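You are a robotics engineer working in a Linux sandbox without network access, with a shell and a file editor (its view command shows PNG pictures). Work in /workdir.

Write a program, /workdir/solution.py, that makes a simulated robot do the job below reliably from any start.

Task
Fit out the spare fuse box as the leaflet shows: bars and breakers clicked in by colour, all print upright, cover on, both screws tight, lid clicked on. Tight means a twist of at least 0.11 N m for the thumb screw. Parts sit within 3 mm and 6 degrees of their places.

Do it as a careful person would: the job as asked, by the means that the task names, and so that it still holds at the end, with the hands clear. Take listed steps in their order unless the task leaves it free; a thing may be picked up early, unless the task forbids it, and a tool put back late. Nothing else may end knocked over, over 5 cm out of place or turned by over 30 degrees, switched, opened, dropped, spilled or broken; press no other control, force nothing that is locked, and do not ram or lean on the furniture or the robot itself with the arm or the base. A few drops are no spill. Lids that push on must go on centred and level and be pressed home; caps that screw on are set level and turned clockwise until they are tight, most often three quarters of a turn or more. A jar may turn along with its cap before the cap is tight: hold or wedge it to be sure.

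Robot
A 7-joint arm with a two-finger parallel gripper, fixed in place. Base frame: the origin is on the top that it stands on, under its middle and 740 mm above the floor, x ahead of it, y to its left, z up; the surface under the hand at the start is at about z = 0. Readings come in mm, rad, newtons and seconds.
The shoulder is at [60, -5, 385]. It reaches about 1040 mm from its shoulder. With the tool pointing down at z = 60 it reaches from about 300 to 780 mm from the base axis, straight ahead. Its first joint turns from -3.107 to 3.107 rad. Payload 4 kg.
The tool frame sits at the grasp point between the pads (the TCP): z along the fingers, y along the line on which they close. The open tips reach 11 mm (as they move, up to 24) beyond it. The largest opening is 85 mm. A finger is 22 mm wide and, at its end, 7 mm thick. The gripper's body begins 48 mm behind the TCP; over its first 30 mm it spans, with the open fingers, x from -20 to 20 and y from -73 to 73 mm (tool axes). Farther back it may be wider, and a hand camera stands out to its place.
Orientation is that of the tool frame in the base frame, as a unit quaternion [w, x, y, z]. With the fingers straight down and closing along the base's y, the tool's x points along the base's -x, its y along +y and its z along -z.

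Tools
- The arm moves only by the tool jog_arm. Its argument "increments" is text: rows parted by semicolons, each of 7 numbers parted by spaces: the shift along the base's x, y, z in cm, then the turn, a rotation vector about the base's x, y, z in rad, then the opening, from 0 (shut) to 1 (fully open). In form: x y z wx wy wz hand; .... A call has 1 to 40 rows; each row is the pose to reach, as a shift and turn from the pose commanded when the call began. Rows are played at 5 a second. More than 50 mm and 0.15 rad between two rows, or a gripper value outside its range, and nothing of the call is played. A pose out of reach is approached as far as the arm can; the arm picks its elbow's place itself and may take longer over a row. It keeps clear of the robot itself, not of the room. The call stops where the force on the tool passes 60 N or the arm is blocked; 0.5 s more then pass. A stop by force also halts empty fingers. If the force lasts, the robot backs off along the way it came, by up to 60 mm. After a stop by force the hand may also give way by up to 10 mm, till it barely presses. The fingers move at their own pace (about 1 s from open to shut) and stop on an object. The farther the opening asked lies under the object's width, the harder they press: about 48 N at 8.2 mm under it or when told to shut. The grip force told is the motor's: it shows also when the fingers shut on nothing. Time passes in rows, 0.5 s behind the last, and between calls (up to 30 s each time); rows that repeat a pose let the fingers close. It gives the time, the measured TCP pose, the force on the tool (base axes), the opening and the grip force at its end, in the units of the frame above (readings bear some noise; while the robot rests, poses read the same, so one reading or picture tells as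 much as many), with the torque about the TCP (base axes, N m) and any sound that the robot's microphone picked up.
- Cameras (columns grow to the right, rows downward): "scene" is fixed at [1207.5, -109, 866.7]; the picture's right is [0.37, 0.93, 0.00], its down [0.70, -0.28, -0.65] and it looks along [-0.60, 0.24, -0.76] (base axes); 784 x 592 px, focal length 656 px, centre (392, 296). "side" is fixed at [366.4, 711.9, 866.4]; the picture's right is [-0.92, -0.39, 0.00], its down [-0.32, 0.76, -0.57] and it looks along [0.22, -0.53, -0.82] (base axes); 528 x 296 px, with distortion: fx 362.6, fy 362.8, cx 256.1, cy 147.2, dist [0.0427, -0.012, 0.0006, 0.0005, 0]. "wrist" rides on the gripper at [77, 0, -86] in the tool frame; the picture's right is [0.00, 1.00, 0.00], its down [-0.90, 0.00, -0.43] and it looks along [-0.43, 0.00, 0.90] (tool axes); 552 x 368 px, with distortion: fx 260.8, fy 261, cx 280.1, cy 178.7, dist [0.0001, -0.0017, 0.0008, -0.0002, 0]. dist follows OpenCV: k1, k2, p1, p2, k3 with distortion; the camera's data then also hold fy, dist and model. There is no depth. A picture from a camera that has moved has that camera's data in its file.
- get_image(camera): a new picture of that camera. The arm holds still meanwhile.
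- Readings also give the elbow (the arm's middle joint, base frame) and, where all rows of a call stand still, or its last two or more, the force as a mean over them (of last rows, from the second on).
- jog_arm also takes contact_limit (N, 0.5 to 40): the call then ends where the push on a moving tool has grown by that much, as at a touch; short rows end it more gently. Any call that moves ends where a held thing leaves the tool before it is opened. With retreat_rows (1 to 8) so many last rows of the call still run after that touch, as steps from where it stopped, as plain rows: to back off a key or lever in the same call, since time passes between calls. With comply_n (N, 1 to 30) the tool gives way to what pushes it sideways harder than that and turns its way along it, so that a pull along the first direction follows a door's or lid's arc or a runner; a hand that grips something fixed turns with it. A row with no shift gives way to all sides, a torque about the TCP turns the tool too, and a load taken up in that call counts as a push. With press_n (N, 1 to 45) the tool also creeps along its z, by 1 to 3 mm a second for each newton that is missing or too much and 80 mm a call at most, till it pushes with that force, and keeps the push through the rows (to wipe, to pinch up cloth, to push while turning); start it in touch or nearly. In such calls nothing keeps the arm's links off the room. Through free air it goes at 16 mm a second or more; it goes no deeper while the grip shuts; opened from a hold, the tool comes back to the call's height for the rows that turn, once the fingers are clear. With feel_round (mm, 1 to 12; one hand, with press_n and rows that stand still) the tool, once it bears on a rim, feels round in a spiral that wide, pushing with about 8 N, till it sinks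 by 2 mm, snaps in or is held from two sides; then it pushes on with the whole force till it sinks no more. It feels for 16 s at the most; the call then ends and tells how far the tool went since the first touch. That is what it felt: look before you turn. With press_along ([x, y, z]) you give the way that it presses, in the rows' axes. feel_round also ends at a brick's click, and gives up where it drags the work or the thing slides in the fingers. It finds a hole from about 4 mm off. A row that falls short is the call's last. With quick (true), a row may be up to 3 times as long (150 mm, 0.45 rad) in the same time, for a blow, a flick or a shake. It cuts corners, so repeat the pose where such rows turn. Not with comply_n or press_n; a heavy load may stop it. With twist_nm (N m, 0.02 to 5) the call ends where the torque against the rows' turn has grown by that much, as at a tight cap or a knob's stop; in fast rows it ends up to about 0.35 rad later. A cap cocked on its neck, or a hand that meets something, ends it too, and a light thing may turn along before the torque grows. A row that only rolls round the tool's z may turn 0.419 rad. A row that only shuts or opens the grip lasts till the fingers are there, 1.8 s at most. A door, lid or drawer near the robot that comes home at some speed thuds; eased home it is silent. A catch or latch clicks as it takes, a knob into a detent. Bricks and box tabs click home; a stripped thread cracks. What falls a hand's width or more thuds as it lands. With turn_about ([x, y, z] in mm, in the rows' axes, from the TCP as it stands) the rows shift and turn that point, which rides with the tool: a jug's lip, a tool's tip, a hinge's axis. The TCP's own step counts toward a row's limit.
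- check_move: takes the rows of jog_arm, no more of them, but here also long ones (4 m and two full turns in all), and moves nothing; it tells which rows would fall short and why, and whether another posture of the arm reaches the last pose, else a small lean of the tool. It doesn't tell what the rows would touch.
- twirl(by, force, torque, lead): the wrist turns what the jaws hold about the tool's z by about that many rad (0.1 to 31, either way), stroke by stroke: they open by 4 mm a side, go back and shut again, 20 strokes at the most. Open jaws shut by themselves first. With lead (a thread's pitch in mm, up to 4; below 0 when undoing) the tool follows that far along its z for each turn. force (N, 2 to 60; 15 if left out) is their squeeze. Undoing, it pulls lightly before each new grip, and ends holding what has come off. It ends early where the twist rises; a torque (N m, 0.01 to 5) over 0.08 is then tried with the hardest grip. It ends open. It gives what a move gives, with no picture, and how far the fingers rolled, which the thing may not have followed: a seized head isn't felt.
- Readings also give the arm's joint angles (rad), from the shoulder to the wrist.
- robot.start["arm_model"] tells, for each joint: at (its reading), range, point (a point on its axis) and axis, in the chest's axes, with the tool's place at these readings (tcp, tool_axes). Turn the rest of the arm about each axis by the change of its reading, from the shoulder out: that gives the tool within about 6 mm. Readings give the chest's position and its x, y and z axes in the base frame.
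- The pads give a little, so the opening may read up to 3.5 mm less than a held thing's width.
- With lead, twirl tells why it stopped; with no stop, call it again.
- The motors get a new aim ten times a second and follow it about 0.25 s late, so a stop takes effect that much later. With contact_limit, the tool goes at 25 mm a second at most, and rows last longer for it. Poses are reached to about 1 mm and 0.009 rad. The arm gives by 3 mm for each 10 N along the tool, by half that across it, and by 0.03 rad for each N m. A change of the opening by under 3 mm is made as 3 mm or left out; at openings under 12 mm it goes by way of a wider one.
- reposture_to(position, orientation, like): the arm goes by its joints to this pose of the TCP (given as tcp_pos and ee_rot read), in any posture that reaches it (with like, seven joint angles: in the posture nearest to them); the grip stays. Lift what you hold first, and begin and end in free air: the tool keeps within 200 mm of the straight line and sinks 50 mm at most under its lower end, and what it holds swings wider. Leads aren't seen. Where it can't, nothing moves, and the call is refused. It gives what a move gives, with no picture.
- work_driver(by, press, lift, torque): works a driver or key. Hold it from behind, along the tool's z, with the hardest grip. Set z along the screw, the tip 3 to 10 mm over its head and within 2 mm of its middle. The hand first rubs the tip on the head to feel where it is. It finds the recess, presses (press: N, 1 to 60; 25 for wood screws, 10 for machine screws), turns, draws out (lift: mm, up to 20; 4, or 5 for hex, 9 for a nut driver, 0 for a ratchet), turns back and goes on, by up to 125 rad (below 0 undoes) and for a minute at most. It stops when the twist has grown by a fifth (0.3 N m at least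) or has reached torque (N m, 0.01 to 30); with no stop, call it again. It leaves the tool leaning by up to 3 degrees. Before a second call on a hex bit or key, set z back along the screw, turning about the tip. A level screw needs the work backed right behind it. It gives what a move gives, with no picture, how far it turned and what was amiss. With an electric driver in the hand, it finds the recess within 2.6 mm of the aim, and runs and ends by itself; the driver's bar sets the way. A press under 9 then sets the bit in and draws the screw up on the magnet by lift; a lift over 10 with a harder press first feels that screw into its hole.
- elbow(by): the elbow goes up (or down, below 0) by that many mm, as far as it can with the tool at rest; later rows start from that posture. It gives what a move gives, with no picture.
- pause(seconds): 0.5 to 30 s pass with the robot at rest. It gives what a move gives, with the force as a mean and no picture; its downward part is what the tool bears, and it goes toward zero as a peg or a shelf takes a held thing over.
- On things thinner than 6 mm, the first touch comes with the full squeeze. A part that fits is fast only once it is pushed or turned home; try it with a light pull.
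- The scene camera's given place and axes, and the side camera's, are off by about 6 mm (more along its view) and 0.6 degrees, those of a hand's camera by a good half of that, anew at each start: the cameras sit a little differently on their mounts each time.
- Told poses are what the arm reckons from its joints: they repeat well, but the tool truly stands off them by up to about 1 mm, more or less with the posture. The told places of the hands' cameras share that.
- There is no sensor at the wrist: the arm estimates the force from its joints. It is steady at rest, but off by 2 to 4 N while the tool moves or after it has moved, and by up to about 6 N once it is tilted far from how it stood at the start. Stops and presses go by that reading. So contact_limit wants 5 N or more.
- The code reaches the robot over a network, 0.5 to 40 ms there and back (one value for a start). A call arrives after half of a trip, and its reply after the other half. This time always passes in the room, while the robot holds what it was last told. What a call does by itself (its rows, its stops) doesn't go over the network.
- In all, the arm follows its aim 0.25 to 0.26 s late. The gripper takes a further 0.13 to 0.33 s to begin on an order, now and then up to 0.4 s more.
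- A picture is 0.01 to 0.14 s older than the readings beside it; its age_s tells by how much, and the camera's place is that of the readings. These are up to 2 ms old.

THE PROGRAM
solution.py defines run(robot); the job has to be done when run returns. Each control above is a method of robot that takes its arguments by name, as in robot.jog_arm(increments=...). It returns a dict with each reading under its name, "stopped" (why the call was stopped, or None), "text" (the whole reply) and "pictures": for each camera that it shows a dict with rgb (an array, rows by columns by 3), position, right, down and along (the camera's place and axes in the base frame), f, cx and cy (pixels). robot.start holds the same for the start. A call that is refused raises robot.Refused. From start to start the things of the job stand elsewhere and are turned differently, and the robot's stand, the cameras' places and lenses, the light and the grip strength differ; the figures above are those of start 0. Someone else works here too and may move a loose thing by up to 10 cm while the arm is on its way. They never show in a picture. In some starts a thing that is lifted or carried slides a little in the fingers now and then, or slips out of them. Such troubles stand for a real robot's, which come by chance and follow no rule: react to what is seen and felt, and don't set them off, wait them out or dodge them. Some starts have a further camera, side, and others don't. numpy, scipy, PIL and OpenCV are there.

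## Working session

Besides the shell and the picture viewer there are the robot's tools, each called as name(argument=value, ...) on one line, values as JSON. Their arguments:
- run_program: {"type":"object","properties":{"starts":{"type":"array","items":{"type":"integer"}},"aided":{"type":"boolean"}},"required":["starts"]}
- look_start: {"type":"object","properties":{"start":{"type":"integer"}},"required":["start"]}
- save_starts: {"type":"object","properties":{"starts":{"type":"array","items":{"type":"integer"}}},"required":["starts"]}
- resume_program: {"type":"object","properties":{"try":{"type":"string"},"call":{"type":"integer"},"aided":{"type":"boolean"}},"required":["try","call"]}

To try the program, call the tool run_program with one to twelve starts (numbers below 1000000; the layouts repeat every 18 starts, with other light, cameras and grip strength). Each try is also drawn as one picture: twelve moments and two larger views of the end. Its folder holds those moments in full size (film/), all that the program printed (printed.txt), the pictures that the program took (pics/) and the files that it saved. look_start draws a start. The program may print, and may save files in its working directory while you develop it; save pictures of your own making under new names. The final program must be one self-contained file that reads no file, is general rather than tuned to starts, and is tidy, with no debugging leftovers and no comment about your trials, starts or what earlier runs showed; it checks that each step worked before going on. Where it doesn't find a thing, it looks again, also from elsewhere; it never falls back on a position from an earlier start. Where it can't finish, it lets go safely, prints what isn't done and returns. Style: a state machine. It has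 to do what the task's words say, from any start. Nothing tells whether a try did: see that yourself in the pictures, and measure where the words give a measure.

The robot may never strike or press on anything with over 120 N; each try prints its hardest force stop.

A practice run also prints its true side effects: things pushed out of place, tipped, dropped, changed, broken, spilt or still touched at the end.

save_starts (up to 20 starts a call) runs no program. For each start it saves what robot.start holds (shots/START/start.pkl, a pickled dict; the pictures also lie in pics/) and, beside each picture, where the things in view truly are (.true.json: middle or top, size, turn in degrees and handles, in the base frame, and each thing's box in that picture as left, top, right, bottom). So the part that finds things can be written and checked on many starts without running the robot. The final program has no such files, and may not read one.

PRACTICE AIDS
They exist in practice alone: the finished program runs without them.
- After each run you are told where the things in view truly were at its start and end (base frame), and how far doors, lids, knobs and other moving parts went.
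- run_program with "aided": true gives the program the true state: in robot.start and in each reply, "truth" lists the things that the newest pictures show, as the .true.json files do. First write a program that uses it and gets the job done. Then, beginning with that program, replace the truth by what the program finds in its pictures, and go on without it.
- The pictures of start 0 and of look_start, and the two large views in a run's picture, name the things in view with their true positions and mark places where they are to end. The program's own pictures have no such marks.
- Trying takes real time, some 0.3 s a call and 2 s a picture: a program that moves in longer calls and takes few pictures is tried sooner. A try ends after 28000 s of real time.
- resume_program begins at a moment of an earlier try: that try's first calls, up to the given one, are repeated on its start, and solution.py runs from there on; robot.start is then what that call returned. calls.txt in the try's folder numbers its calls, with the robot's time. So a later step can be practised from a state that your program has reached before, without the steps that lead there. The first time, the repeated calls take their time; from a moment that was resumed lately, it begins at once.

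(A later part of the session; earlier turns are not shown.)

```bash
cd /workdir; ls; wc -l src/*.py; cat dev/build.sh
```

```text
__pycache__
dev
pics
runs
shots
solution.py
src
start0
tools_list.py
v
   113 src/10_geom.py
   164 src/20_shapes.py
   115 src/25_parts.py
   273 src/30_view.py
   216 src/35_search.py
   126 src/40_hand.py
   189 src/50_arm.py
    98 src/60_bench.py
   293 src/65_plan.py
   119 src/70_eye.py
   522 src/80_job.py
  2228 total
#!/bin/sh
cd /workdir; cat src/*.py "$@" > solution.py; python3 -m py_compile solution.py
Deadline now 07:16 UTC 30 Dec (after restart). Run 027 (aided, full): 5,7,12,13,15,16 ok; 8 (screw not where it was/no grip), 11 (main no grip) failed
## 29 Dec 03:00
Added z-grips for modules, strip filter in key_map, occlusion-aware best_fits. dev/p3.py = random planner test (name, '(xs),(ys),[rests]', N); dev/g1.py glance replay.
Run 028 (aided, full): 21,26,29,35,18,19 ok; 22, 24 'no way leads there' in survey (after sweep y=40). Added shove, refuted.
```

```bash
cd /workdir; cat src/80_job.py
```

```text
# ----------------------------------------------------------------------------
# The job, as a state machine
# ----------------------------------------------------------------------------

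TOUCH = 7.0             # N by which the force grows where a guarded move meets something
MOST_PUSH = 50.0        # N
SQUEEZE = 10.0          # mm under a thing's width that give the full grip
TWIST = 0.17            # N m, with a margin over what counts as tight
PITCH = 0.7
SCREW_TURN = SCREW_RISE / PITCH * 2 * np.pi
MOST_SETBACKS = 10      # for one part
MOST_PICKS = 60         # in all


class Trouble(Exception):
    """A step didn't work out. retry: the state to go on with, if the usual recovery isn't needed."""

    def __init__(self, reason, retry=None):
        super().__init__(reason)
        self.retry = retry


class Job:
    """Each state is a method that does one step, checks it and returns the next state."""

    def __init__(self, robot):
        self.arm, self.bench = Arm(robot), Bench()
        self.eye = Eye(self.arm, self.bench)
        self.planner = Planner(self.bench, self.arm.kinematics)
        self.part = self.bench.box      # the thing that is being worked on
        self.views = []                 # those that have shown it where it now lies
        self.plan = None
        self.held = None                # its pose in the tool while it is in the hand
        self.gripped = None             # that pose as it was when the fingers shut, or after the last slide
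        self.picks = 0
        self.turned = {screw.name: 0.0 for screw in self.bench.screws}
        self.tight = set()

    def run(self, state):
        while state is not None:
            try:
                state = state()
            except Exception as trouble:      # a refused call or anything unforeseen is a setback like any other
                state = self.after(trouble, state)

    def after(self, trouble, state):
        """The state that follows a setback."""
        print(f'{self.part.name}: {trouble}')
        self.part.setbacks += 1
        if state in (self.give_up, self.release):
            return self.release if state == self.give_up else self.report
        if self.part.setbacks > MOST_SETBACKS or self.picks > MOST_PICKS:
            return self.give_up
        if self.bench.leaflet is None:
            return self.find_board
        return getattr(trouble, 'retry', None) or self.recover

    # Moves that the states share

    def load(self):
        """The bulk of the hand with what it holds."""
        sets = [hand_boxes(round(max(self.arm.opening, self.arm.asked)))]
        return joined(sets + ([] if self.held is None else [boxes_of(self.part.shape.hulls, self.held)]))

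    def obstacles(self):
        return self.bench.obstacles(None if self.held is None else self.part)

    def carry(self):
        """Lets the held part follow the hand, if it is still in it."""
        if self.held is not None:
            self.part.pose = self.arm.tool @ self.held
            if not self.arm.holds(self.plan.width):
                raise Trouble('it has left the fingers')

    def route(self, target, onward=()):
        self.arm.lift_elbow()
        return self.planner.route(self.arm.tool, self.arm.joints, target, self.load(), self.obstacles(), onward)

    def follow(self, path):
        arrived = self.arm.play(path + path[-1:])
        self.carry()
        if not arrived or gap(self.arm.tool, path[-1])[0] > 8:
            raise Trouble('the arm was held up')

    def travel(self, target, onward=()):
        """Goes round all obstacles to a pose; if need be, by way of a new posture high over the board."""
        arm = self.arm
        path = self.route(target, onward)
        if path is None:
            hub = arm.kinematics.hub(arm.tool, self.bench.board[:3, 3])
            self.follow(self.route(hub) or line(arm.tool, pose(arm.tool[:3, :3], hub[:3, 3])))
            arm.repose(arm.kinematics.hub(target, self.bench.board[:3, 3]))
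            path = self.route(target, onward)
        if path is None:
            raise Trouble('no way leads there')
        self.follow(path)

    def step_to(self, target, step=15.0, **options):
        """A short straight move. False if it was stopped."""
        arrived = self.arm.move(target, step, **options)
        self.carry()
        return arrived

    def rise(self, height):
        self.arm.play([shift(z=min(way, height)) @ self.arm.tool for way in (3, 8, 16, 28, 45, 70, 100)] + [shift(z=height) @ self.arm.tool])
        self.carry()

    def back_off(self, distance):
        self.arm.play([backed(self.arm.tool, min(way, distance)) for way in (8, 20, 40, 65, STANDOFF, STANDOFF)])

    def let_go(self):
        """Opens the fingers and backs away."""
        self.arm.set_fingers(opening_for(self.plan.width))
        self.held = None
        self.back_off(STANDOFF)

    def push(self):
        """Presses straight down, giving way to the sides, till something clicks; then takes the load off."""
        arm = self.arm
        arm.nudge((0, 0, 1))
        aim, zero, top = arm.tool[:3, 3], arm.force, arm.tool[2, 3]
        inward = -unit(aim * [1, 1, 0])
        while not arm.clicked and arm.force[2] - zero[2] < MOST_PUSH and arm.tool[2, 3] > top - 9:
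            bearing = arm.force[2] - zero[2] > 3
            offset = 0.2 * (arm.force - zero) * [1, 1, 0] * bearing + 0.8 * inward * bearing - 3 * Z
            aim = aim + offset
            if not arm.nudge(offset):
                aim = arm.tool[:3, 3]
                break
        arm.nudge(arm.tool[:3, 3] - aim)
        self.carry()

    # Looks that the states share

    def look(self):
        return self.eye.look(None if self.held is None else self.part)

    def look_from(self, point, distance, heading, pitch):
        """Looks at a point along a heading, so far below the level, or as nearly so as the arm can."""
        camera = self.eye.camera
        wish = np.array([heading, np.pi / 2 - pitch - angle_between(camera[:3, 2], Z)])
        changes = grid(np.arange(-60, 61, 10) * DEG, np.arange(-15, 31, 5) * DEG)
        rot = np.array([tool_rotation(*wish + change) for change in changes])
        tools = poses(rot, point - rot @ (camera[:3, 3] + distance * camera[:3, 2]))
        cost = np.linalg.norm(changes, axis=1) + 3 * np.maximum(0.25 - self.arm.kinematics.ease(tools), 0)
        cost += (clearance(self.load(), tools, self.obstacles()) < 20) + whims(self.part, len(tools))
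        self.travel(tools[cost.argmin()])
        return self.look()

    def look_round(self, point, distance, count):
        """Views of a point from several sides."""
        views = []
        for _ in range(count):
            target = self.planner.viewpoint(self.part, point, distance, self.arm.tool, self.eye.camera, self.load(),
                                            self.obstacles(), [view.eye for view in views])
            if target is not None:
                self.travel(target)
                views.append(self.look())
        return views

    def look_for(self, thing):
        """Looks closely at where a thing is thought to be. False if it doesn't show near there."""
        self.views = self.look_round(thing.middle, 150 + 1.15 * thing.shape.radius, 3 if thing.kind is SCREW else 2)
        return self.eye.find(thing, self.views, self.bench.places(thing.middle, 130))

    def sweep(self):
        """Views from above that cover the board."""
        board = self.bench.board
        stops = [apply(board, (x, 40, 0)) for x in (270, 90, -90, -250)]
        if np.linalg.norm(stops[0] - self.arm.tool[:3, 3]) > np.linalg.norm(stops[-1] - self.arm.tool[:3, 3]):
            stops.reverse()
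        return [self.look_from(stop, 370, yaw_of(board) + np.pi / 2, 88 * DEG) for stop in stops]

    def scour(self, thing):
        """Looks for a missing thing from nearer by, all over the board and beside it."""
        stops = [(x, 150) for x in (400, 200, -300)] + [(x, -70) for x in (-380, -190, 0, 190, 380)]
        for x, y in stops:
            point = apply(self.bench.board, (x, y, 10))
            if self.eye.find(thing, self.look_round(point, 260, 2), self.bench.places(point, 250)):
                return True
        return False

    def look_at_held(self):
        """Takes a picture and finds how the part sits between the pads; None if it doesn't show there."""
        self.part.pose = self.arm.tool @ self.gripped
        view = self.look()
        result, slid = self.eye.in_hand(self.part, view)
        if result.score < IN_SIGHT:
            return None
        self.part.pose, self.held = result.pose, inverse(self.arm.tool) @ result.pose
        if slid:
            self.gripped = self.held
        return view

    def goal(self):
        """The part's pose in its place, turned as it is planned to arrive."""
        goals = self.bench.box.pose @ self.part.place @ self.part.kind.spins
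        return min(goals, key=lambda goal: gap(goal, self.plan.goal)[1])

    def lined_up(self, offset, most_shift, most_angle):
        """Whether the part is over its place, shifted by an offset, and turned as it should be."""
        miss, angle = self.part.kind.misfit(self.part.pose, self.bench.over(self.goal(), offset))
        return np.linalg.norm(miss[:2]) < most_shift and angle < most_angle

    def look_at_both(self):
        """Brings the poses of the held part and of the box up to date."""
        view = self.look_at_held()
        if view is None:
            raise Trouble('it does not show in the hand')
        if not self.eye.track(self.bench.anchor, view):
            raise Trouble('the box is not where it was', self.find_box)
        tool = self.goal() @ inverse(self.held)
        if clearance(hand_boxes(self.plan.width), tool, self.obstacles())[0] < -1:
            raise Trouble('it has slid too far in the fingers')

    # States: getting to know the bench

    def find_board(self):
        arm, bench = self.arm, self.bench
        self.follow(line(arm.tool, raised(arm.tool, 390)))
        for swing_by in (0.6, -1.2, 0.6):
            bench.board = find_board([self.eye.picture('scene')])
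            if bench.board is not None:
                return self.find_leaflet
            self.follow(line(arm.tool, turn(Z, swing_by) @ arm.tool))
        raise Trouble('its board does not show')

    def find_leaflet(self):
        """The leaflet stands tall beside the board; the arm keeps high till it knows where."""
        bench = self.bench
        heading = yaw_of(bench.board) + np.pi / 2
        self.arm.repose(pose(tool_rotation(heading), apply(bench.board, (0, -40, 390))))
        self.eye.balance([self.look()])
        views = []
        for x in (0, 120, -120):
            views.append(self.look_from(apply(bench.board, (x, 230, 140)), 330, heading, 40 * DEG))
            result = find_leaflet(views, bench.board)
            if result.score > IN_SIGHT:
                bench.leaflet = result.pose
                return self.survey
        raise Trouble('its leaflet does not show')

    def survey(self):
        bench, eye = self.bench, self.eye
        views = eye.balance(self.sweep())
        if not eye.find(bench.anchor, views, bench.places()) and not self.scour(bench.anchor):
            raise Trouble('the box does not show')
        if not eye.calibrated:
            heading, middle = yaw_of(bench.board) + np.pi / 2, apply(bench.box.pose, (0, 0, 10))
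            views += [self.look_from(middle, 260, heading + side, pitch * DEG)
                      for side, pitch in ((np.pi / 2, 65), (0, 70), (-np.pi / 2, 75))]
            eye.mount, bench.box.pose = calibrate(BOX.shape, bench.box.pose, views, eye.mount)
            bench.board = fit(BOARD, bench.board, views[:4], (), (20, 20, 0.01, 1e-4, 1e-4, 0.05), (16, 8, 4, 2)).pose
            eye.calibrated = True
        for thing in [bench.cover, *bench.modules[::-1], *bench.bars, bench.holder, *bench.screws, bench.lid]:
            if not thing.fitted:
                eye.find(thing, views, bench.places())
        return self.choose

    def choose(self):
        """Takes up the leaflet's next step."""
        for step in self.bench.steps:
            left = [part for part in step if not part.fitted]
            loose = [part for part in step if part.kind is SCREW and part.name not in self.tight]
            if left or loose:
                self.part = min(left or loose, key=lambda part: part.setbacks)
                return self.locate if left else self.tighten
        return self.finish

    # States: picking up

    def locate(self):
        part = self.part
        if part.pose is None and not self.scour(part):
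            raise Trouble('it does not show')
        if not self.look_for(part):
            self.eye.refuted.append((part.kind, part.middle))
            part.pose = None
            raise Trouble('it is not where it was')
        self.eye.glance(self.views, part)
        return self.reach

    def reach(self):
        arm, part = self.arm, self.part
        self.picks += 1
        if self.picks > MOST_PICKS:
            raise Trouble('it has been tried too often')
        self.plan = self.planner.plan(part)
        if self.plan is None:
            return self.shove
        arm.asked = opening_for(self.plan.width)
        grip = part.pose @ self.plan.tool
        self.travel(backed(grip, STANDOFF), [grip])
        return self.approach

    def shove(self):
        """Pushes a part that is too hemmed in for any grip out into the open."""
        arm, part = self.arm, self.part
        stroke = self.planner.shove(part)
        if stroke is None:
            raise Trouble('no grip can be had')
        start, stop = stroke
        arm.asked = 0
        self.travel(backed(start, STANDOFF), [start])
        if not self.eye.track(part, self.look(), self.views):
            raise Trouble('it is not where it was', self.locate)
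        if self.step_to(start, contact_limit=TOUCH):
            self.step_to(stop, 3, contact_limit=TOUCH)
            part.pose = shift(*(arm.tool[:3, 3] - start[:3, 3]) * [0.8, 0.8, 0]) @ part.pose
            arm.move(shift(*5 * unit(start[:3, 3] - stop[:3, 3])) @ arm.tool)
        self.back_off(STANDOFF)
        return self.locate

    def approach(self):
        """Comes to the grip in stages, and looks after each whether the part is still there."""
        part, plan = self.part, self.plan
        for distance in (STANDOFF, 35, 0):
            free = distance == STANDOFF or self.step_to(backed(part.pose @ plan.tool, distance), contact_limit=TOUCH)
            self.views.append(self.look())
            if not (free and self.eye.track(part, self.views[-1], self.views[:-1])):
                self.back_off(STANDOFF - distance)
                raise Trouble('it is not where it was' if free else 'the hand met something', self.locate)
        return self.grasp

    def grasp(self):
        arm, part, plan = self.arm, self.part, self.plan
        self.held = self.gripped = centred(inverse(arm.tool) @ part.pose, plan.tool)
        arm.set_fingers(max(0, plan.width - SQUEEZE))
        if not arm.holds(plan.width):
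            self.let_go()
            raise Trouble('the fingers did not shut on it', self.locate)
        self.rise(60)
        if self.look_at_held() is None:
            raise Trouble('it does not show in the hand')
        return self.bring if plan.final else self.set_down

    def set_down(self):
        goal = self.plan.goal
        tool = goal @ inverse(self.held)
        self.travel(shift(z=70) @ tool, [tool])
        if self.eye.glance([self.look_at_held() or self.look()], self.part):
            raise Trouble('something has been moved near its spot')
        tool = goal @ inverse(self.held)
        if self.step_to(shift(z=8) @ tool, contact_limit=TOUCH):
            self.step_to(shift(z=-20) @ tool, 1.5, contact_limit=5)
        if self.arm.tool[2, 3] > tool[2, 3] + 12:
            raise Trouble('it met something over its spot')
        self.let_go()
        self.part.pose = goal
        return self.locate

    # States: fitting

    def bring(self):
        """Takes the part to just over its place, and looks at both at each halt."""
        first, *halts = self.part.approach
        tool = self.goal() @ inverse(self.held)
        self.travel(self.bench.over(tool, first), [tool])
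        self.look_at_both()
        for offset in halts + halts[-1:] * 2:
            if not self.step_to(self.bench.over(self.goal(), offset) @ inverse(self.held), contact_limit=TOUCH):
                self.rise(50)
                raise Trouble('it met something over its place', self.bring)
            self.look_at_both()
            if offset == halts[-1] and self.lined_up(offset, 2.0, 4 * DEG):
                return self.seat
        raise Trouble('it does not line up with its place')

    def find_box(self):
        self.rise(60)
        if not self.look_for(self.bench.anchor):
            raise Trouble('the box does not show')
        return self.bring

    def seat(self):
        """Lowers the part till it bears; where it lands on an edge, feels round for the way in."""
        arm, part, bench = self.arm, self.part, self.bench
        arm.clicked = False
        tool = self.goal() @ inverse(self.held)
        self.step_to(bench.over(tool, (0, 0, part.approach[-1][2] - 1.5)), 5)
        self.step_to(bench.over(tool, (0, 0, -4)), 2, contact_limit=TOUCH)
        if not arm.clicked and arm.tool[2, 3] - tool[2, 3] > part.proud:
            arm.play([arm.tool] * 5, press_n=8, feel_round=4, press_along=[0, 0, -1])
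            self.carry()
        sunk = arm.tool[2, 3] - tool[2, 3] <= part.proud
        if not (arm.clicked or sunk and self.look_at_held() and self.lined_up((0, 0, 0), 8 if part.kind is SCREW else 4, 12 * DEG)):
            self.rise(60)
            raise Trouble('it does not go into its place', self.bring if part.setbacks % 2 == 0 else None)
        return self.press

    def press(self):
        """Clicks the part in with the grip that the hand has on it, and lets go."""
        arm, part = self.arm, self.part
        if part.kind.knob is not None and not arm.clicked:
            self.push()
        else:
            arm.nudge((0, 0, 2))
        self.let_go()
        if part.kind.knob is None:
            return self.check
        return self.note if arm.clicked else self.poke

    def poke(self):
        """Clicks the part in with the shut fingers."""
        arm, part = self.arm, self.part
        goal = self.goal()
        point = apply(goal, part.kind.knob) + tip_reach(0) * Z
        tool = max((pose(tool_rotation(yaw_of(goal) + side), point) for side in (np.pi / 2, -np.pi / 2)),
                   key=lambda tool: arm.kinematics.ease(tool)[0])
        arm.asked = 0
        self.travel(shift(z=30) @ tool, [tool])
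        if self.step_to(shift(z=8) @ tool, contact_limit=TOUCH):
            self.step_to(shift(z=-3) @ tool, 2, contact_limit=TOUCH)
            self.push()
        home = arm.tool[2, 3] - tool[2, 3]
        self.rise(80)
        if not arm.clicked:
            raise Trouble(f'it did not click, and stands {home:.1f} mm proud', self.locate)
        return self.note

    def check(self):
        """Looks whether a part that doesn't click has stayed in its place."""
        part, goal = self.part, self.goal()
        part.pose = goal
        found = self.look_for(part)
        miss, angle = part.kind.misfit(part.pose, goal)
        if not found or np.linalg.norm(miss[:2]) > 3.5 or not -6 < miss[2] < 3 or angle > (3 if part.kind.turns else 15) * DEG:
            raise Trouble('it has not stayed in its place', self.locate)
        return self.note

    def note(self):
        self.part.fitted = True
        self.bench.put(self.bench.box, self.bench.box.pose)
        return self.choose

    def tighten(self):
        """Twirls the screw down till the twist no longer moves it."""
        arm, screw = self.arm, self.part
        sunk = min(SCREW_RISE, self.turned[screw.name] / SCREW_TURN * SCREW_RISE)
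        arm.asked = 32
        for height in (60, 0):
            point = apply(screw.pose, (0, 0, 17.5 + tip_reach(19) - sunk))
            tool = pose(tool_rotation(np.arctan2(point[1], point[0]) + np.pi), point)
            if height:
                self.travel(shift(z=height) @ tool, [tool])
                if not self.eye.track(self.bench.anchor, self.look()):
                    raise Trouble('the box is not where it was')
            elif not self.step_to(tool, contact_limit=TOUCH):
                raise Trouble('the hand met something')
        firm = False
        while not firm and self.turned[screw.name] < 2 * SCREW_TURN:
            reply = arm.call('twirl', by=31, torque=TWIST, lead=PITCH)
            rolled = float(reply['fingers rolled'])
            self.turned[screw.name] += rolled
            if reply['stopped'] and 'torque asked' not in reply['stopped']:
                arm.asked = arm.opening
                raise Trouble(reply['stopped'])
            firm = bool(reply['stopped']) and rolled < 0.5
        arm.asked = 32
        self.rise(80)
        if not firm:
            self.turned[screw.name], screw.fitted = 0.0, False
            raise Trouble('its thread has not taken', self.locate)
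        if self.turned[screw.name] < 0.6 * SCREW_TURN:
            raise Trouble('it binds before it is down', self.tighten)
        self.tight.add(screw.name)
        return self.choose

    # States: setbacks and the end

    def plan_aside(self):
        plan = self.planner.lay_aside(self.part, self.arm.tool, self.plan.width)
        if plan is None:
            raise Trouble('there is no room to set it down', self.bring if self.plan.final else self.set_down)
        self.plan = plan
        self.held = self.gripped = inverse(plan.tool)

    def recover(self):
        """Frees the hand and looks the bench over anew."""
        arm, part = self.arm, self.part
        if self.held is not None and arm.holds(self.plan.width):
            self.rise(60)
            self.eye.glance(self.look_round(self.plan.goal[:3, 3], 330, 2), part)
            self.look_at_held()
            self.plan_aside()
            return self.set_down
        if self.held is not None:
            self.held = part.pose = None
            arm.set_fingers(opening_for(self.plan.width))
        self.back_off(STANDOFF)
        return self.survey

    def give_up(self):
        """Sets what the hand holds down on a free spot."""
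        if self.held is not None:
            self.plan_aside()
            self.set_down()
        return self.release

    def release(self):
        """Lowers what the hand still holds till it bears on something, lets go and stands clear."""
        if self.held is not None:
            self.arm.move(shift(z=-apply(self.part.pose, self.part.shape.corners)[:, 2].min()) @ self.arm.tool, 5, contact_limit=TOUCH)
            self.let_go()
        self.back_off(STANDOFF)
        return self.report

    def finish(self):
        self.rise(100)
        return self.report

    def report(self):
        undone = [f'{part.name} not fitted' for part in self.bench.parts if not part.fitted]
        undone += [f'{screw.name} not tight' for screw in self.bench.screws if screw.name not in self.tight]
        print('Not done: ' + ', '.join(undone) if undone else 'The fuse box is fitted out.')


def run(robot):
    job = Job(robot)
    job.run(job.find_board)
```

```bash
cd /workdir; cat src/60_bench.py src/65_plan.py src/70_eye.py
```

```text
# ----------------------------------------------------------------------------
# What stands on the bench
# ----------------------------------------------------------------------------

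COLOUR_NAMES = {GREEN: 'green', RED: 'red', BLUE: 'blue', YELLOW: 'yellow', PURPLE: 'purple'}
TABLE_SLAB = [(-1500, -1500, -200), (1500, 1500, 0)]
ROBOT_STAND = [[(-200, -110, 0), (120, 260, 115)], [(0, -65, 0), (120, 55, 480)], [(-100, 120, 0), (0, 220, 1000)]]
SCREW_RISE = 4.3        # how far a screw's head stands off the cover before it is turned
GROUND_GIVE = 1.0       # the fingers may come this much nearer to table and board than to anything else


class Thing:
    """pose: where it is, or None while that isn't known.

    place: its pose in the box when it is fitted.
    approach: offsets from that place at which it halts on its way in.
    proud: how far above its place it may come to bear, if it is rightly set.
    """

    def __init__(self, name, kind, place=np.eye(4), approach=(), proud=3.8):
        self.name, self.kind, self.shape = name, kind, kind.shape
        self.place, self.approach, self.proud = place, approach, proud
        self.pose = None
        self.fitted = False
        self.setbacks = 0

    @property
    def middle(self):
        return apply(self.pose, self.shape.middle)


class Bench:
    def __init__(self):
        self.board = None
        self.leaflet = None
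        self.box = Thing('fuse box', BOX)
        self.box.fitted = True
        self.holder = Thing('screw holder', HOLDER)
        self.bars = [Thing(COLOUR_NAMES[colour] + ' bar', BARS[colour], shift(x, 55, 21), [(0, 0, 45), (0, 0, 14)])
                     for colour, x in ((BLUE, -40), (GREEN, 40))]
        beside = [(2.5, 0, 80), (2.5, 0, 24)]
        self.modules = [Thing('main switch', MAIN, shift(-45, 0, 8.5), beside)]
        self.modules += [Thing(COLOUR_NAMES[colour] + ' breaker', BREAKERS[colour], shift(18 * k - 18, 0, 8.5), beside)
                         for k, colour in enumerate(STRIP)]
        self.cover = Thing('cover', COVER, shift(0, 0, 22), [(0, -110, 85), (0, 0, 72), (0, 0, 28)], 2.0)
        self.screws = [Thing(side + ' screw', SCREW, shift(x, 0, 48 + SCREW_RISE), [(0, 0, 40), (0, 0, 16)], 3.5)
                       for side, x in (('left', -105), ('right', 105))]
        self.lid = Thing('lid', LID, shift(0, 0, 68.5), [(0, 0, 45), (0, 0, 20)])
        # The leaflet's steps; within one, the order is free.
        self.steps = [self.bars, *([module] for module in self.modules), [self.cover], self.screws, [self.lid]]
        self.parts = sum(self.steps, [])
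        self.things = [self.box, self.holder] + self.parts

    @property
    def anchor(self):
        """The thing by which the box's pose is seen."""
        return self.cover if self.cover.fitted else self.box

    def put(self, thing, frame):
        """Notes where a thing is; the box and its fitted parts go together."""
        thing.pose = frame
        if thing.fitted:
            box = frame @ inverse(thing.place)
            box = shift(*box[:2, 3], BOARD.bounds[1, 2]) @ turn(Z, yaw_of(box))
            for other in self.things:
                if other.fitted:
                    other.pose = box @ other.place

    def over(self, goal, offset):
        """A pose shifted in the box's axes."""
        return shift(*self.box.pose[:3, :3] @ offset) @ goal

    def others(self, *without):
        """Shape and pose of all that is known, but for some things."""
        fixed = [(BOARD, self.board), (LEAFLET, self.leaflet)]
        loose = [(thing.shape, thing.pose) for thing in self.things if thing not in without]
        return [(shape, frame) for shape, frame in fixed + loose if frame is not None]

    def obstacles(self, *without):
        sunk = shift(z=-GROUND_GIVE)
        sets = [boxes_of(TABLE_SLAB, sunk), boxes_of(ROBOT_STAND)]
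        for shape, frame in self.others(*without):
            if shape is LEAFLET:
                sets.append(boxes_of([(-214, -4, -150), (214, 304, 6)], frame))
            else:
                sets.append(boxes_of(shape.hulls, sunk @ frame if shape is BOARD else frame))
        return joined(sets)

    def places(self, around=None, reach=0):
        """Points on a fine grid: over the board and the table beside it, or about a point."""
        if around is None:
            points = apply(self.board, grid(span(-530, 530, 4), span(-240, 320, 4), [0]))[:, :2]
        else:
            offsets = grid(*[span(-reach, reach, 4)] * 2)
            points = around[:2] + offsets[np.linalg.norm(offsets, axis=1) <= reach]
        return points[(points[:, 0] > 170) | (np.abs(points[:, 1]) > 310)]      # not on the robot's stand


# ----------------------------------------------------------------------------
# Planning grips, regrasps, viewpoints and routes
# ----------------------------------------------------------------------------

LEAST_GAP = 1.8
MOST_LEAN = 62 * DEG
STANDOFF = 90.0
SHOVE = 45.0
# One row per grip: the tool's pose in the thing, the width held, a merit, and a number shared by like grips.
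Grips = namedtuple('Grips', 'tool width merit group')
# A grip, where the thing is to go with it, and whether that is its place.
Plan = namedtuple('Plan', 'tool width goal final')


def only(grips, which):
    return Grips(*(field[which] for field in grips))


def whims(thing, size):
    """Random merits that grow with a thing's setbacks, so that what went wrong isn't tried in just the same way."""
    return 0.03 * min(thing.setbacks, 5) * RANDOM.normal(size=size)


def opening_for(width):
    return min(FULL_OPEN, width + 10)


@lru_cache(maxsize=None)
def grips_of(kind):
    """All the ways in which the pads can take a thing without the hand meeting it elsewhere."""
    rows = []
    for rank, (axis, (low, high), first, second) in enumerate(kind.faces):
        across, one, two = np.roll(np.eye(3), -axis, 0)
        face = grid([(low + high) / 2], spread(*first, 1), spread(*second, 1)) @ [across, one, two]
        width = float(high - low)
        whole = min(np.ptp(first), 20) * min(np.ptp(second), 20)
        tools, merits, groups = [], [], []
        for group, (tilt, side) in enumerate(grid(np.arange(0, 360, 7.5) * DEG, [-1, 1])):
            way = np.cos(tilt) * one + np.sin(tilt) * two
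            rot = np.array([np.cross(side * across, way), side * across, way]).T
            aside, _, deep = ((face - face.mean(0)) @ rot).T
            wide = max(np.ptp(first), np.ptp(second)) > 45
            if wide:
                offsets = grid(np.arange(-60, 61, 6.0), np.arange(-60, 61, 3.0))
            else:
                offsets = grid([-9, -6, -4, -2, -1, 0, 1, 2, 4, 6, 9], deep.max() + np.arange(-14.5, 7, 1.0))
            touch = (np.abs(aside - offsets[:, :1]) < PAD_HALF) & (np.abs(deep - offsets[:, 1:] + 12) < 12)
            share = touch.sum(1) / whole
            off_middle = np.linalg.norm(touch @ (face - face.mean(0)), axis=1) / (touch.sum(1) + 1)
            merit = np.sqrt(share) - 0.005 * off_middle - (0 if wide else 0.01) * np.abs(offsets[:, 0]) - 0.15 * (rank > 0)
            keep = share > 0.2
            tools.append(poses(rot, face.mean(0) + (offsets[keep] - [0, tip_reach(width)]) @ rot.T[::2]))
            merits.append(merit[keep])
            groups.append(np.full(keep.sum(), 100 * rank + group))
        tools, merits, groups = map(np.concatenate, (tools, merits, groups))
        keep = clearance(hand_boxes(width + 2), tools, boxes_of(kind.shape.hulls), 2.0) > 0.8
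        rows.append((tools[keep], np.full(keep.sum(), width), merits[keep], groups[keep]))
    return Grips(*map(np.concatenate, zip(*rows)))


@lru_cache(maxsize=None)
def clears(kind, rest):
    """Which of the grips keep the hand above the level top on which the thing is set down."""
    grips = grips_of(kind)
    tools = shift(z=SCREW_RISE * (kind is SCREW and rest == 0)) @ kind.rests[rest] @ grips.tool
    result = tools[:, 2, 2] < -np.cos(MOST_LEAN)
    for width in np.unique(grips.width):
        which = np.flatnonzero(result & (grips.width == width))
        corners = corners_of(hand_boxes(width)).reshape(-1, 3)
        result[which] = (tools[which, 2, :3] @ corners.T + tools[which, 2, 3:]).min(1) > LEAST_GAP - GROUND_GIVE / 2
    return result


@lru_cache(maxsize=None)
def ladder(kind):
    """The rests from which a thing can be stood up, the nearest first, each with the grips that lead on from it."""
    rungs, reached = {}, clears(kind, 0)
    for _ in range(2):
        for rest in range(1, len(kind.rests)):
            if rest not in rungs and (clears(kind, rest) & reached).any():
                rungs[rest] = only(grips_of(kind), clears(kind, rest) & reached)
        reached = np.any([reached] + [clears(kind, rest) for rest in rungs], 0)
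    return rungs


def way_out(tools):
    """The direction in which the open hand leaves a grip: between straight back and straight up."""
    across = tools[..., :3, 1]
    return unit(unit(Z - across * across[..., 2:]) - tools[..., :3, 2])


def backed(tools, distance):
    return poses(tools[..., :3, :3], tools[..., :3, 3] + distance * way_out(tools))


def centred(held, grip):
    """The pose in the tool that a thing takes as the pads, at about the planned grip, shut on it."""
    middle, across = apply(held, grip[:3, 3]), held[:3, :3] @ grip[:3, 1]
    return nudged(held, np.r_[-middle[1] * Y, rotation_vector(swing(across, Y))], middle)


def raised(frame, height):
    return shift(z=max(0, height - frame[2, 3])) @ frame


def best_of_groups(grips, count):
    order = np.lexsort((-grips.merit, grips.group))
    rank = np.arange(len(order)) - np.searchsorted(grips.group[order], grips.group[order])
    return only(grips, order[rank < count])


def best_few(grips, count):
    grips = best_of_groups(grips, 1)
    return only(grips, np.argsort(-grips.merit)[:count])


class Planner:
    def __init__(self, bench, kinematics):
        self.bench, self.kinematics = bench, kinematics

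    def merits(self, tools, widths, obstacles):
        """How well the hand can come to grips at these poses and leave them; minus infinity where it can't."""
        ease, down = np.zeros(len(tools)), tools[:, 2, 2] < -np.cos(MOST_LEAN)
        if down.any():
            ease[down] = np.minimum(*(self.kinematics.ease(backed(tools[down], distance)) for distance in (0, STANDOFF)))
        room = np.where(ease > 0, 6.0, -1)
        if (ease > 0).any():
            room[ease > 0] = clearance(FOREARM, self.kinematics.forearms(tools[ease > 0]), obstacles, 36.0) - 30
        for width in np.unique(widths):
            opening = opening_for(width)
            for gape, distance in ((width, 0), (opening, 0), (opening, 12), (opening, 30), (opening, 55), (opening, STANDOFF)):
                left = np.flatnonzero((widths == width) & (room > LEAST_GAP))
                room[left] = np.minimum(room[left], clearance(hand_boxes(gape), backed(tools[left], distance), obstacles, 6.0))
        lean = np.arccos(np.clip(-tools[:, 2, 2], -1, 1))
        merits = np.where(room > LEAST_GAP, 0.3 * np.sqrt(np.abs(room) / 6) + 0.3 * ease - 0.25 * lean ** 2, -np.inf)
        merits[room > LEAST_GAP] -= 0.3 * (clearance(SIGHT, tools[room > LEAST_GAP], obstacles, 1.0) < 0)
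        return merits

    def table(self, thing, grips, frames):
        """The merit of the hand's pose for each pose of the thing and each grip."""
        tools = (np.reshape(frames, (-1, 1, 4, 4)) @ grips.tool).reshape(-1, 4, 4)
        merits = self.merits(tools, np.tile(grips.width, len(frames)), self.bench.obstacles(thing))
        return merits.reshape(len(frames), len(grips.width))

    def usable(self, thing, grips, frames):
        """Those of the grips that work in one of these poses of the thing, with that merit added."""
        merits = self.table(thing, grips, frames).max(0)
        return only(grips._replace(merit=grips.merit + merits), np.isfinite(merits))

    def pair(self, thing, grips, goals, bonus, final):
        """The best plan that puts the thing with one of the grips at one of the goals, or None."""
        merits = self.table(thing, grips, goals) + grips.merit + np.reshape(bonus, (-1, 1))
        if not np.isfinite(merits).any():
            return None
        merits += whims(thing, grips.group.max() + 1)[grips.group] + whims(thing, (len(goals), 1))
        goal, grip = np.unravel_index(merits.argmax(), merits.shape)
        return Plan(grips.tool[grip], grips.width[grip], goals[goal], final)

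    def spots(self, thing, rest, *grip_sets):
        """Poses in which the thing can be set down on the board, in reach with a grip of each set, and a bonus for each."""
        bench = self.bench
        lying = shift(*-apply(thing.kind.rests[rest], thing.shape.middle)[:2], 10) @ thing.kind.rests[rest]
        x, y, yaw = grid(span(-400, 400, 25), span(-125, 125, 25), np.arange(0, 360, 22.5) * DEG).T
        goals = poses(rotations(np.outer(yaw, Z)), np.c_[x, y, 0 * x]) @ lying
        inside = (BOARD.bounds[1, :2] - np.abs(goals[:, :2, :3] @ thing.shape.corners.T + goals[:, :2, 3:]).max(2)).min(1)
        goals = bench.board @ goals
        loose = joined([boxes_of(shape.hulls, frame) for shape, frame in bench.others(thing) if shape is not BOARD])
        room = clearance(boxes_of(thing.shape.bounds), goals, loose, 45.0)
        bonus = (0.3 * room / 45 + 0.2 * np.minimum(inside, 45) / 45
                 - np.abs(np.linalg.norm(goals[:, :2, 3], axis=1) - 550) / 1500
                 - np.linalg.norm(goals[:, :2, 3] - thing.middle[:2], axis=1) / 3000)
        ease = np.min([self.kinematics.ease(goals[:, None] @ best_few(grips, 8).tool).reshape(len(goals), -1).max(1)
                       for grips in grip_sets], 0)
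        usable = np.flatnonzero((inside > 4) & (room > 8) & (ease > 0))
        chosen = usable[distinct(thing.shape, goals[usable], (bonus + 0.3 * ease)[usable], 400, 12)]
        return goals[chosen], bonus[chosen]

    def set_down(self, thing, rest, onward):
        """A plan that sets the thing down in one of its rests, where one of the onward grips can take it."""
        grips = self.usable(thing, only(grips_of(thing.kind), clears(thing.kind, rest)), [thing.pose])
        if not len(grips.merit) or not len(onward.merit):
            return None
        onward = best_few(onward, 12)
        goals, bonus = self.spots(thing, rest, grips, onward)
        if not len(goals):
            return None
        bonus = bonus + (self.table(thing, onward, goals) + onward.merit).max(1)
        best = np.argsort(-bonus)[:max(1, min(120, np.isfinite(bonus).sum()))]
        return self.pair(thing, best_few(grips, 24), goals[best], bonus[best], False)

    def lay_aside(self, thing, tool, width):
        """A plan that sets a held thing down with the grip that the hand has on it, or None."""
        thing.pose = thing.kind.canonical(thing.pose, -tool[:3, 2])
        grip = Grips((inverse(thing.pose) @ tool)[None], np.array([width]), np.zeros(1), np.zeros(1, int))
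        for lift, rest in itertools.product((0, 4, 10, 18), range(thing.kind is SCREW, len(thing.kind.rests))):
            goals, bonus = self.spots(thing, rest, grip)
            plan = self.pair(thing, grip, shift(z=lift) @ goals, bonus, False) if len(goals) else None
            if plan:
                return plan
        return None

    def plan(self, thing):
        """The next move of a thing: to its place, else to stand upright, else to lie where it can be stood up."""
        kind, grips = thing.kind, grips_of(thing.kind)
        goals = self.bench.box.pose @ thing.place @ kind.spins
        central = np.abs(grips.tool[:, 0, 3]) < (np.inf if kind.knob is None else 15)
        final = only(grips, (grips.tool[:, 2, 2] < 1e-6 - np.cos(kind.slant)) & (grips.group < 100) & central)
        final = only(final, np.isfinite(self.table(thing, final, goals[::1 if kind.turns else 3]).max(0)))
        thing.pose = kind.canonical(thing.pose, Z)
        if kind is SCREW and abs(thing.pose[2, 2]) > 0.9:
            thing.pose = self.easiest_spin(thing, grips)
        plan = self.pair(thing, best_of_groups(self.usable(thing, final, [thing.pose]), 40 if kind.turns else 6), goals, 0, True)
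        if kind is not SCREW:
            plan = plan or self.set_down(thing, 0, final)
        for rest, onward in ladder(kind).items():
            plan = plan or self.set_down(thing, rest, onward)
        return plan

    def shove(self, thing):
        """Two poses of the shut hand between which it pushes a thing to where there is more room, or None."""
        bench, bulk = self.bench, boxes_of(thing.shape.hulls, thing.pose)
        corners, everything, rest = corners_of(bulk).reshape(-1, 3), bench.obstacles(), bench.obstacles(thing)
        level = corners[:, 2].min() + 3
        upright = Boxes(*(field[corners_of(rest)[..., 2].max(1) > level] for field in rest))
        heading, side, lean, behind = grid(np.arange(0, 360, 30) * DEG, np.arange(0, 360, 45) * DEG, [0.1, 0.4, 0.7], [12, 22]).T
        rot = rotations(np.c_[np.cos(side), np.sin(side), 0 * side] * lean[:, None]) @ rotations(np.outer(heading, Z)) @ DOWN
        tips = thing.middle - tip_reach(0) * rot[:, :, 2]
        tips[:, 2] = level - (rot[:, 2] @ corners_of(pad_boxes(0)).reshape(-1, 3).T).min(1)
        best = (-np.inf, None)
        for way in rotations(np.outer(np.arange(0, 360, 15) * DEG + yaw_of(bench.board), Z))[:, :, 0]:
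            room = clearance(bulk, poses(np.eye(3), np.outer(span(0, SHOVE, 5), way)), upright, 60.0)
            end = thing.middle + SHOVE * way
            x, y, _ = apply(inverse(bench.board), end)
            if room.min() < min(room[0] - 1, 1) or abs(x) > BOARD.bounds[1, 0] + 60 or y < BOARD.bounds[0, 1] + 10:
                continue
            starts = poses(rot, tips - np.outer(behind + ((thing.middle - corners) @ way).max(), way))
            stops = poses(rot, starts[:, :3, 3] + np.outer(behind - 9 + SHOVE, way))
            merits = self.merits(starts, 0 * lean, everything)
            for frames in ((starts + stops) / 2, stops):
                left = np.isfinite(merits)
                merits[left] = np.minimum(merits[left], self.merits(frames[left], 0 * lean[left], rest))
            merits += room[-1] / 60 - abs(np.hypot(*end[:2]) - 550) / 100 + whims(thing, len(merits))
            if merits.max() > best[0]:
                best = (merits.max(), (starts[merits.argmax()], stops[merits.argmax()]))
        return best[1]

    def easiest_spin(self, thing, grips):
        """The pose of a round thing that stands, so turned about its axis that its grips are best had."""
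        frames, grips = thing.pose @ thing.kind.spins[:12], best_of_groups(grips, 4)
        return frames[(self.table(thing, grips, frames) + grips.merit).max(1).argmax()]

    def viewpoint(self, thing, point, distance, tool, camera, load, obstacles, unlike=()):
        """While a thing is worked on: a pose near the tool's that has a point in clear view, unlike some eyes; or None."""
        heading, lean = grid(np.arange(0, 360, 15) * DEG, np.array([-25, -12, 0, 15, 30, 45]) * DEG).T
        rot = np.array([tool_rotation(*angles) for angles in zip(heading, lean)])
        eyes = point - distance * rot @ unit(camera[:3, 2] - 0.08 * camera[:3, 1])
        tools = poses(rot, eyes - rot @ camera[:3, 3])
        ease = self.kinematics.ease(tools)
        cost = np.array([gap(tool, other)[1] for other in tools]) * 0.3 + 0.6 * np.abs(lean + 0.1) - ease + whims(thing, len(tools))
        for eye in unlike:
            cost += 3 * np.maximum(0.5 - np.arccos(np.clip(unit(eyes - point) @ unit(eye - point), -1, 1)), 0)
        usable = (ease > 0.1) & (clearance(load, tools, obstacles, 25.0) >= 25)
        usable &= clearance(FOREARM, self.kinematics.forearms(tools), obstacles, 35.0) >= 35
        others = [(shape, frame) for shape, frame in self.bench.others()
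                  if np.linalg.norm(apply(frame, shape.middle) - point) > 20]
        for index in np.flatnonzero(usable):
            cost[index] += 2 * hidden(eyes[index], point[None] + 5 * Z, others)[0]
        return tools[np.where(usable, cost, np.inf).argmin()] if usable.any() else None

    def route(self, start, joints, target, load, obstacles, onward=()):
        """Poses that lead up, across and down to the target and let the arm go on from there; or None."""
        kinematics, best = self.kinematics, (np.inf, None)
        ways = [lambda a, b, roll=roll: line(a, b, extra_roll=roll) for roll in (0, 2 * np.pi, -2 * np.pi)]
        ways.insert(1, lambda a, b: kinematics.sweep(kinematics.follow(joints, line(start, a))[-1], a, b))
        for way, lowest in itertools.product(ways, (20, 160)):
            for height in range(lowest if self.bench.leaflet is not None else 300, 420, 20):
                up, over = raised(start, height), raised(target, height)
                cruise = way(up, over)
                if clearance(load, refined([up] + cruise), obstacles, 16.0).min() >= 16:
                    break
            else:
                continue
            rise = line(start, up) + [up] if height > start[2, 3] else []
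            descent = [over] + line(over, target) if height > target[2, 3] else []
            path = rise + cruise + descent
            strain = kinematics.strain(joints, path + list(onward), obstacles)
            if strain + 0.02 * len(path) < best[0]:
                best = (strain + 0.02 * len(path), path)
            if strain < 0.3:
                break
        return best[1]


# ----------------------------------------------------------------------------
# Keeping track of the things with the wrist camera
# ----------------------------------------------------------------------------

FOUND = 0.3         # the least score of a fit that is believed
CLEARLY = 0.42      # the same where nothing speaks for it, or where a shadow could pass for the thing
IN_SIGHT = 0.2      # the same for a thing that is known to be there
IN_HAND = np.array([1, 0.15, 1, 0.15, 1, 0.15])


class Eye:
    def __init__(self, arm, bench):
        self.arm, self.bench = arm, bench
        self.gain, self.mount, self.calibrated = np.ones(3), np.eye(4), False
        self.refuted = []       # kinds of thing, each with a place at which a close look showed none
        self.told = inverse(arm.tool) @ View(arm.reading['pictures']['wrist'], self.gain).told

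    @property
    def camera(self):
        """The camera's pose in the tool."""
        return self.told @ self.mount

    def picture(self, camera):
        return self.arm.robot.get_image(camera=camera)['pictures'][camera]

    def look(self, held=None):
        """A new view. held: the thing between the pads, if any."""
        view, tool = View(self.picture('wrist'), self.gain, self.mount), self.arm.tool
        mask_hand(view, tool, self.arm.opening, held and apply(inverse(tool) @ held.pose, held.shape.corners))
        return view

    def balance(self, views):
        """Sets the colours by the mat in these views, and returns them so corrected."""
        self.gain = colour_gain([view.picture for view in views])
        balanced = [View(view.picture, self.gain, self.mount) for view in views]
        for new, old in zip(balanced, views):
            new.clear = old.clear
        return balanced

    def refit(self, thing, views, reach=4, frame=None):
        """The fit of a thing that rests near where it is thought to be: squarely on a face, unless it is seen to lean."""
        frame = thing.pose if frame is None else frame
        shape, others, reaches = thing.shape, self.bench.others(thing), (2 * reach, reach, 2, 2)
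        square = frame if thing.fitted else settled(thing.kind, frame, others)
        square = rated_fit(shape, square, views, others, [6, 6, 0.4, 0.002, 0.002, 0.1], reaches)
        if thing.fitted:
            return square
        plumb = thing.kind is SCREW and frame[2, 2] > 0.9       # in a hole, at whatever depth
        frame, lean = (thing.kind.levelled(frame), 0.002) if plumb else (frame, 0.05)
        leaning = rated_fit(shape, frame, views, others, [6, 6, 1.0, lean, lean, 0.1], reaches)
        return leaning if leaning.score > square.score + 0.05 else square

    def track(self, thing, view, earlier=()):
        """Brings a thing's pose up to date from a new view. False if it has been moved or is gone."""
        shape, others = thing.shape, self.bench.others(thing)
        stayed = self.refit(thing, [view])
        if stayed.count < 0.5 * Outline(shape, thing.pose, view, (), 1).worth.sum() or thing.fitted and stayed.count < 100:
            return True
        guesses = poses(np.eye(3), grid(*[span(-100, 100, 5)] * 2, [0])) @ thing.pose
        other = max(best_fits(shape, guesses, [view], others, LEVEL), key=lambda result: result.score)
        if stayed.score < FOUND or other.score > stayed.score + 0.1 and gap(other.pose, stayed.pose)[0] > 5:
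            return False
        if earlier:
            jointly = self.refit(thing, [*earlier, view], 2)
            alone = rated_fit(shape, jointly.pose, [view], others, [0.3] * 3 + [0.002] * 3, (2,))
            stayed = jointly if alone.score > stayed.score - 0.12 else stayed
        self.bench.put(thing, stayed.pose)
        return True

    def find(self, thing, views, places, least=FOUND):
        """Searches the views for a thing. False if it doesn't show."""
        others = self.bench.others(thing)

        def belief(result):
            middle = apply(result.pose, thing.shape.middle)
            refuted = any(kind is thing.kind and np.linalg.norm(middle - place) < 15 for kind, place in self.refuted)
            return credit(thing.kind, result, others) - 0.12 * refuted
        results = search(thing.kind, views, others, places)
        if thing.pose is not None:
            results.append(self.refit(thing, views))
        if thing.kind.tumbles:
            best = max(results, key=lambda result: result.score, default=None)
            if best is not None and best.score > CLEARLY:
                places = self.bench.places(apply(best.pose, thing.shape.middle), 10 + thing.shape.radius)
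            results += search(thing.kind, views, others, places, anyhow=True)
        best = max(results, key=belief, default=None)
        if best is None or belief(best) < (CLEARLY if thing.kind is SCREW else least):
            return False
        self.bench.put(thing, self.refit(thing, views, 2, best.pose).pose)
        return True

    def glance(self, views, part):
        """Looks anew for the other things that the views should show and don't. True if one has been moved."""
        bench, changed = self.bench, False
        for thing in bench.things:
            if thing is not part and thing.pose is not None and (thing is bench.anchor or not thing.fitted):
                stayed = rated_fit(thing.shape, thing.pose, views, bench.others(thing), [3, 3, 1, 0.01, 0.01, 0.03], (4, 2))
                if stayed.count > 160 and stayed.score < IN_SIGHT and self.find(thing, views, bench.places(thing.middle, 130), CLEARLY):
                    changed |= np.linalg.norm(thing.kind.misfit(thing.pose, stayed.pose)[0]) > 5
        return changed

    def in_hand(self, thing, view):
        """The fit of a thing between the pads, and whether it has slid from where it was thought to be."""
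        shape, others, across = thing.shape, self.bench.others(thing), self.arm.tool[:3, 1]
        aside = unit(np.cross(across, thing.middle - view.eye))
        axes = np.array([aside, across, np.cross(aside, across)]).T
        freedom = IN_HAND * [1, 1, 0.05 if thing.kind is SCREW else 1, 1, 1, 1]      # a screw hardly shows its distance
        stayed = rated_fit(shape, thing.pose, [view], others, [0.5] * 3 + [0.012] * 3, (3, 2), axes)
        frames, scores = climb(shape, np.tile(thing.pose, (10, 1, 1)), [view], freedom, (5, 5, 4, 3, 2, 1.5), axes)
        slides = [rated_fit(shape, frame, [view], others, freedom * [4, 4, 4, 0.1, 0.1, 0.1], (4, 2, 2), axes)
                  for frame in [thing.pose, *frames[np.argsort(-scores)[:3]]]]

        def belief(result):
            miss, angle = thing.kind.misfit(result.pose, thing.pose)
            return result.score - 0.01 * abs(miss @ axes[:, 2]) - 0.3 * angle
        slid = max(slides, key=belief)
        return (slid, True) if belief(slid) > stayed.score + 0.07 else (stayed, False)
```

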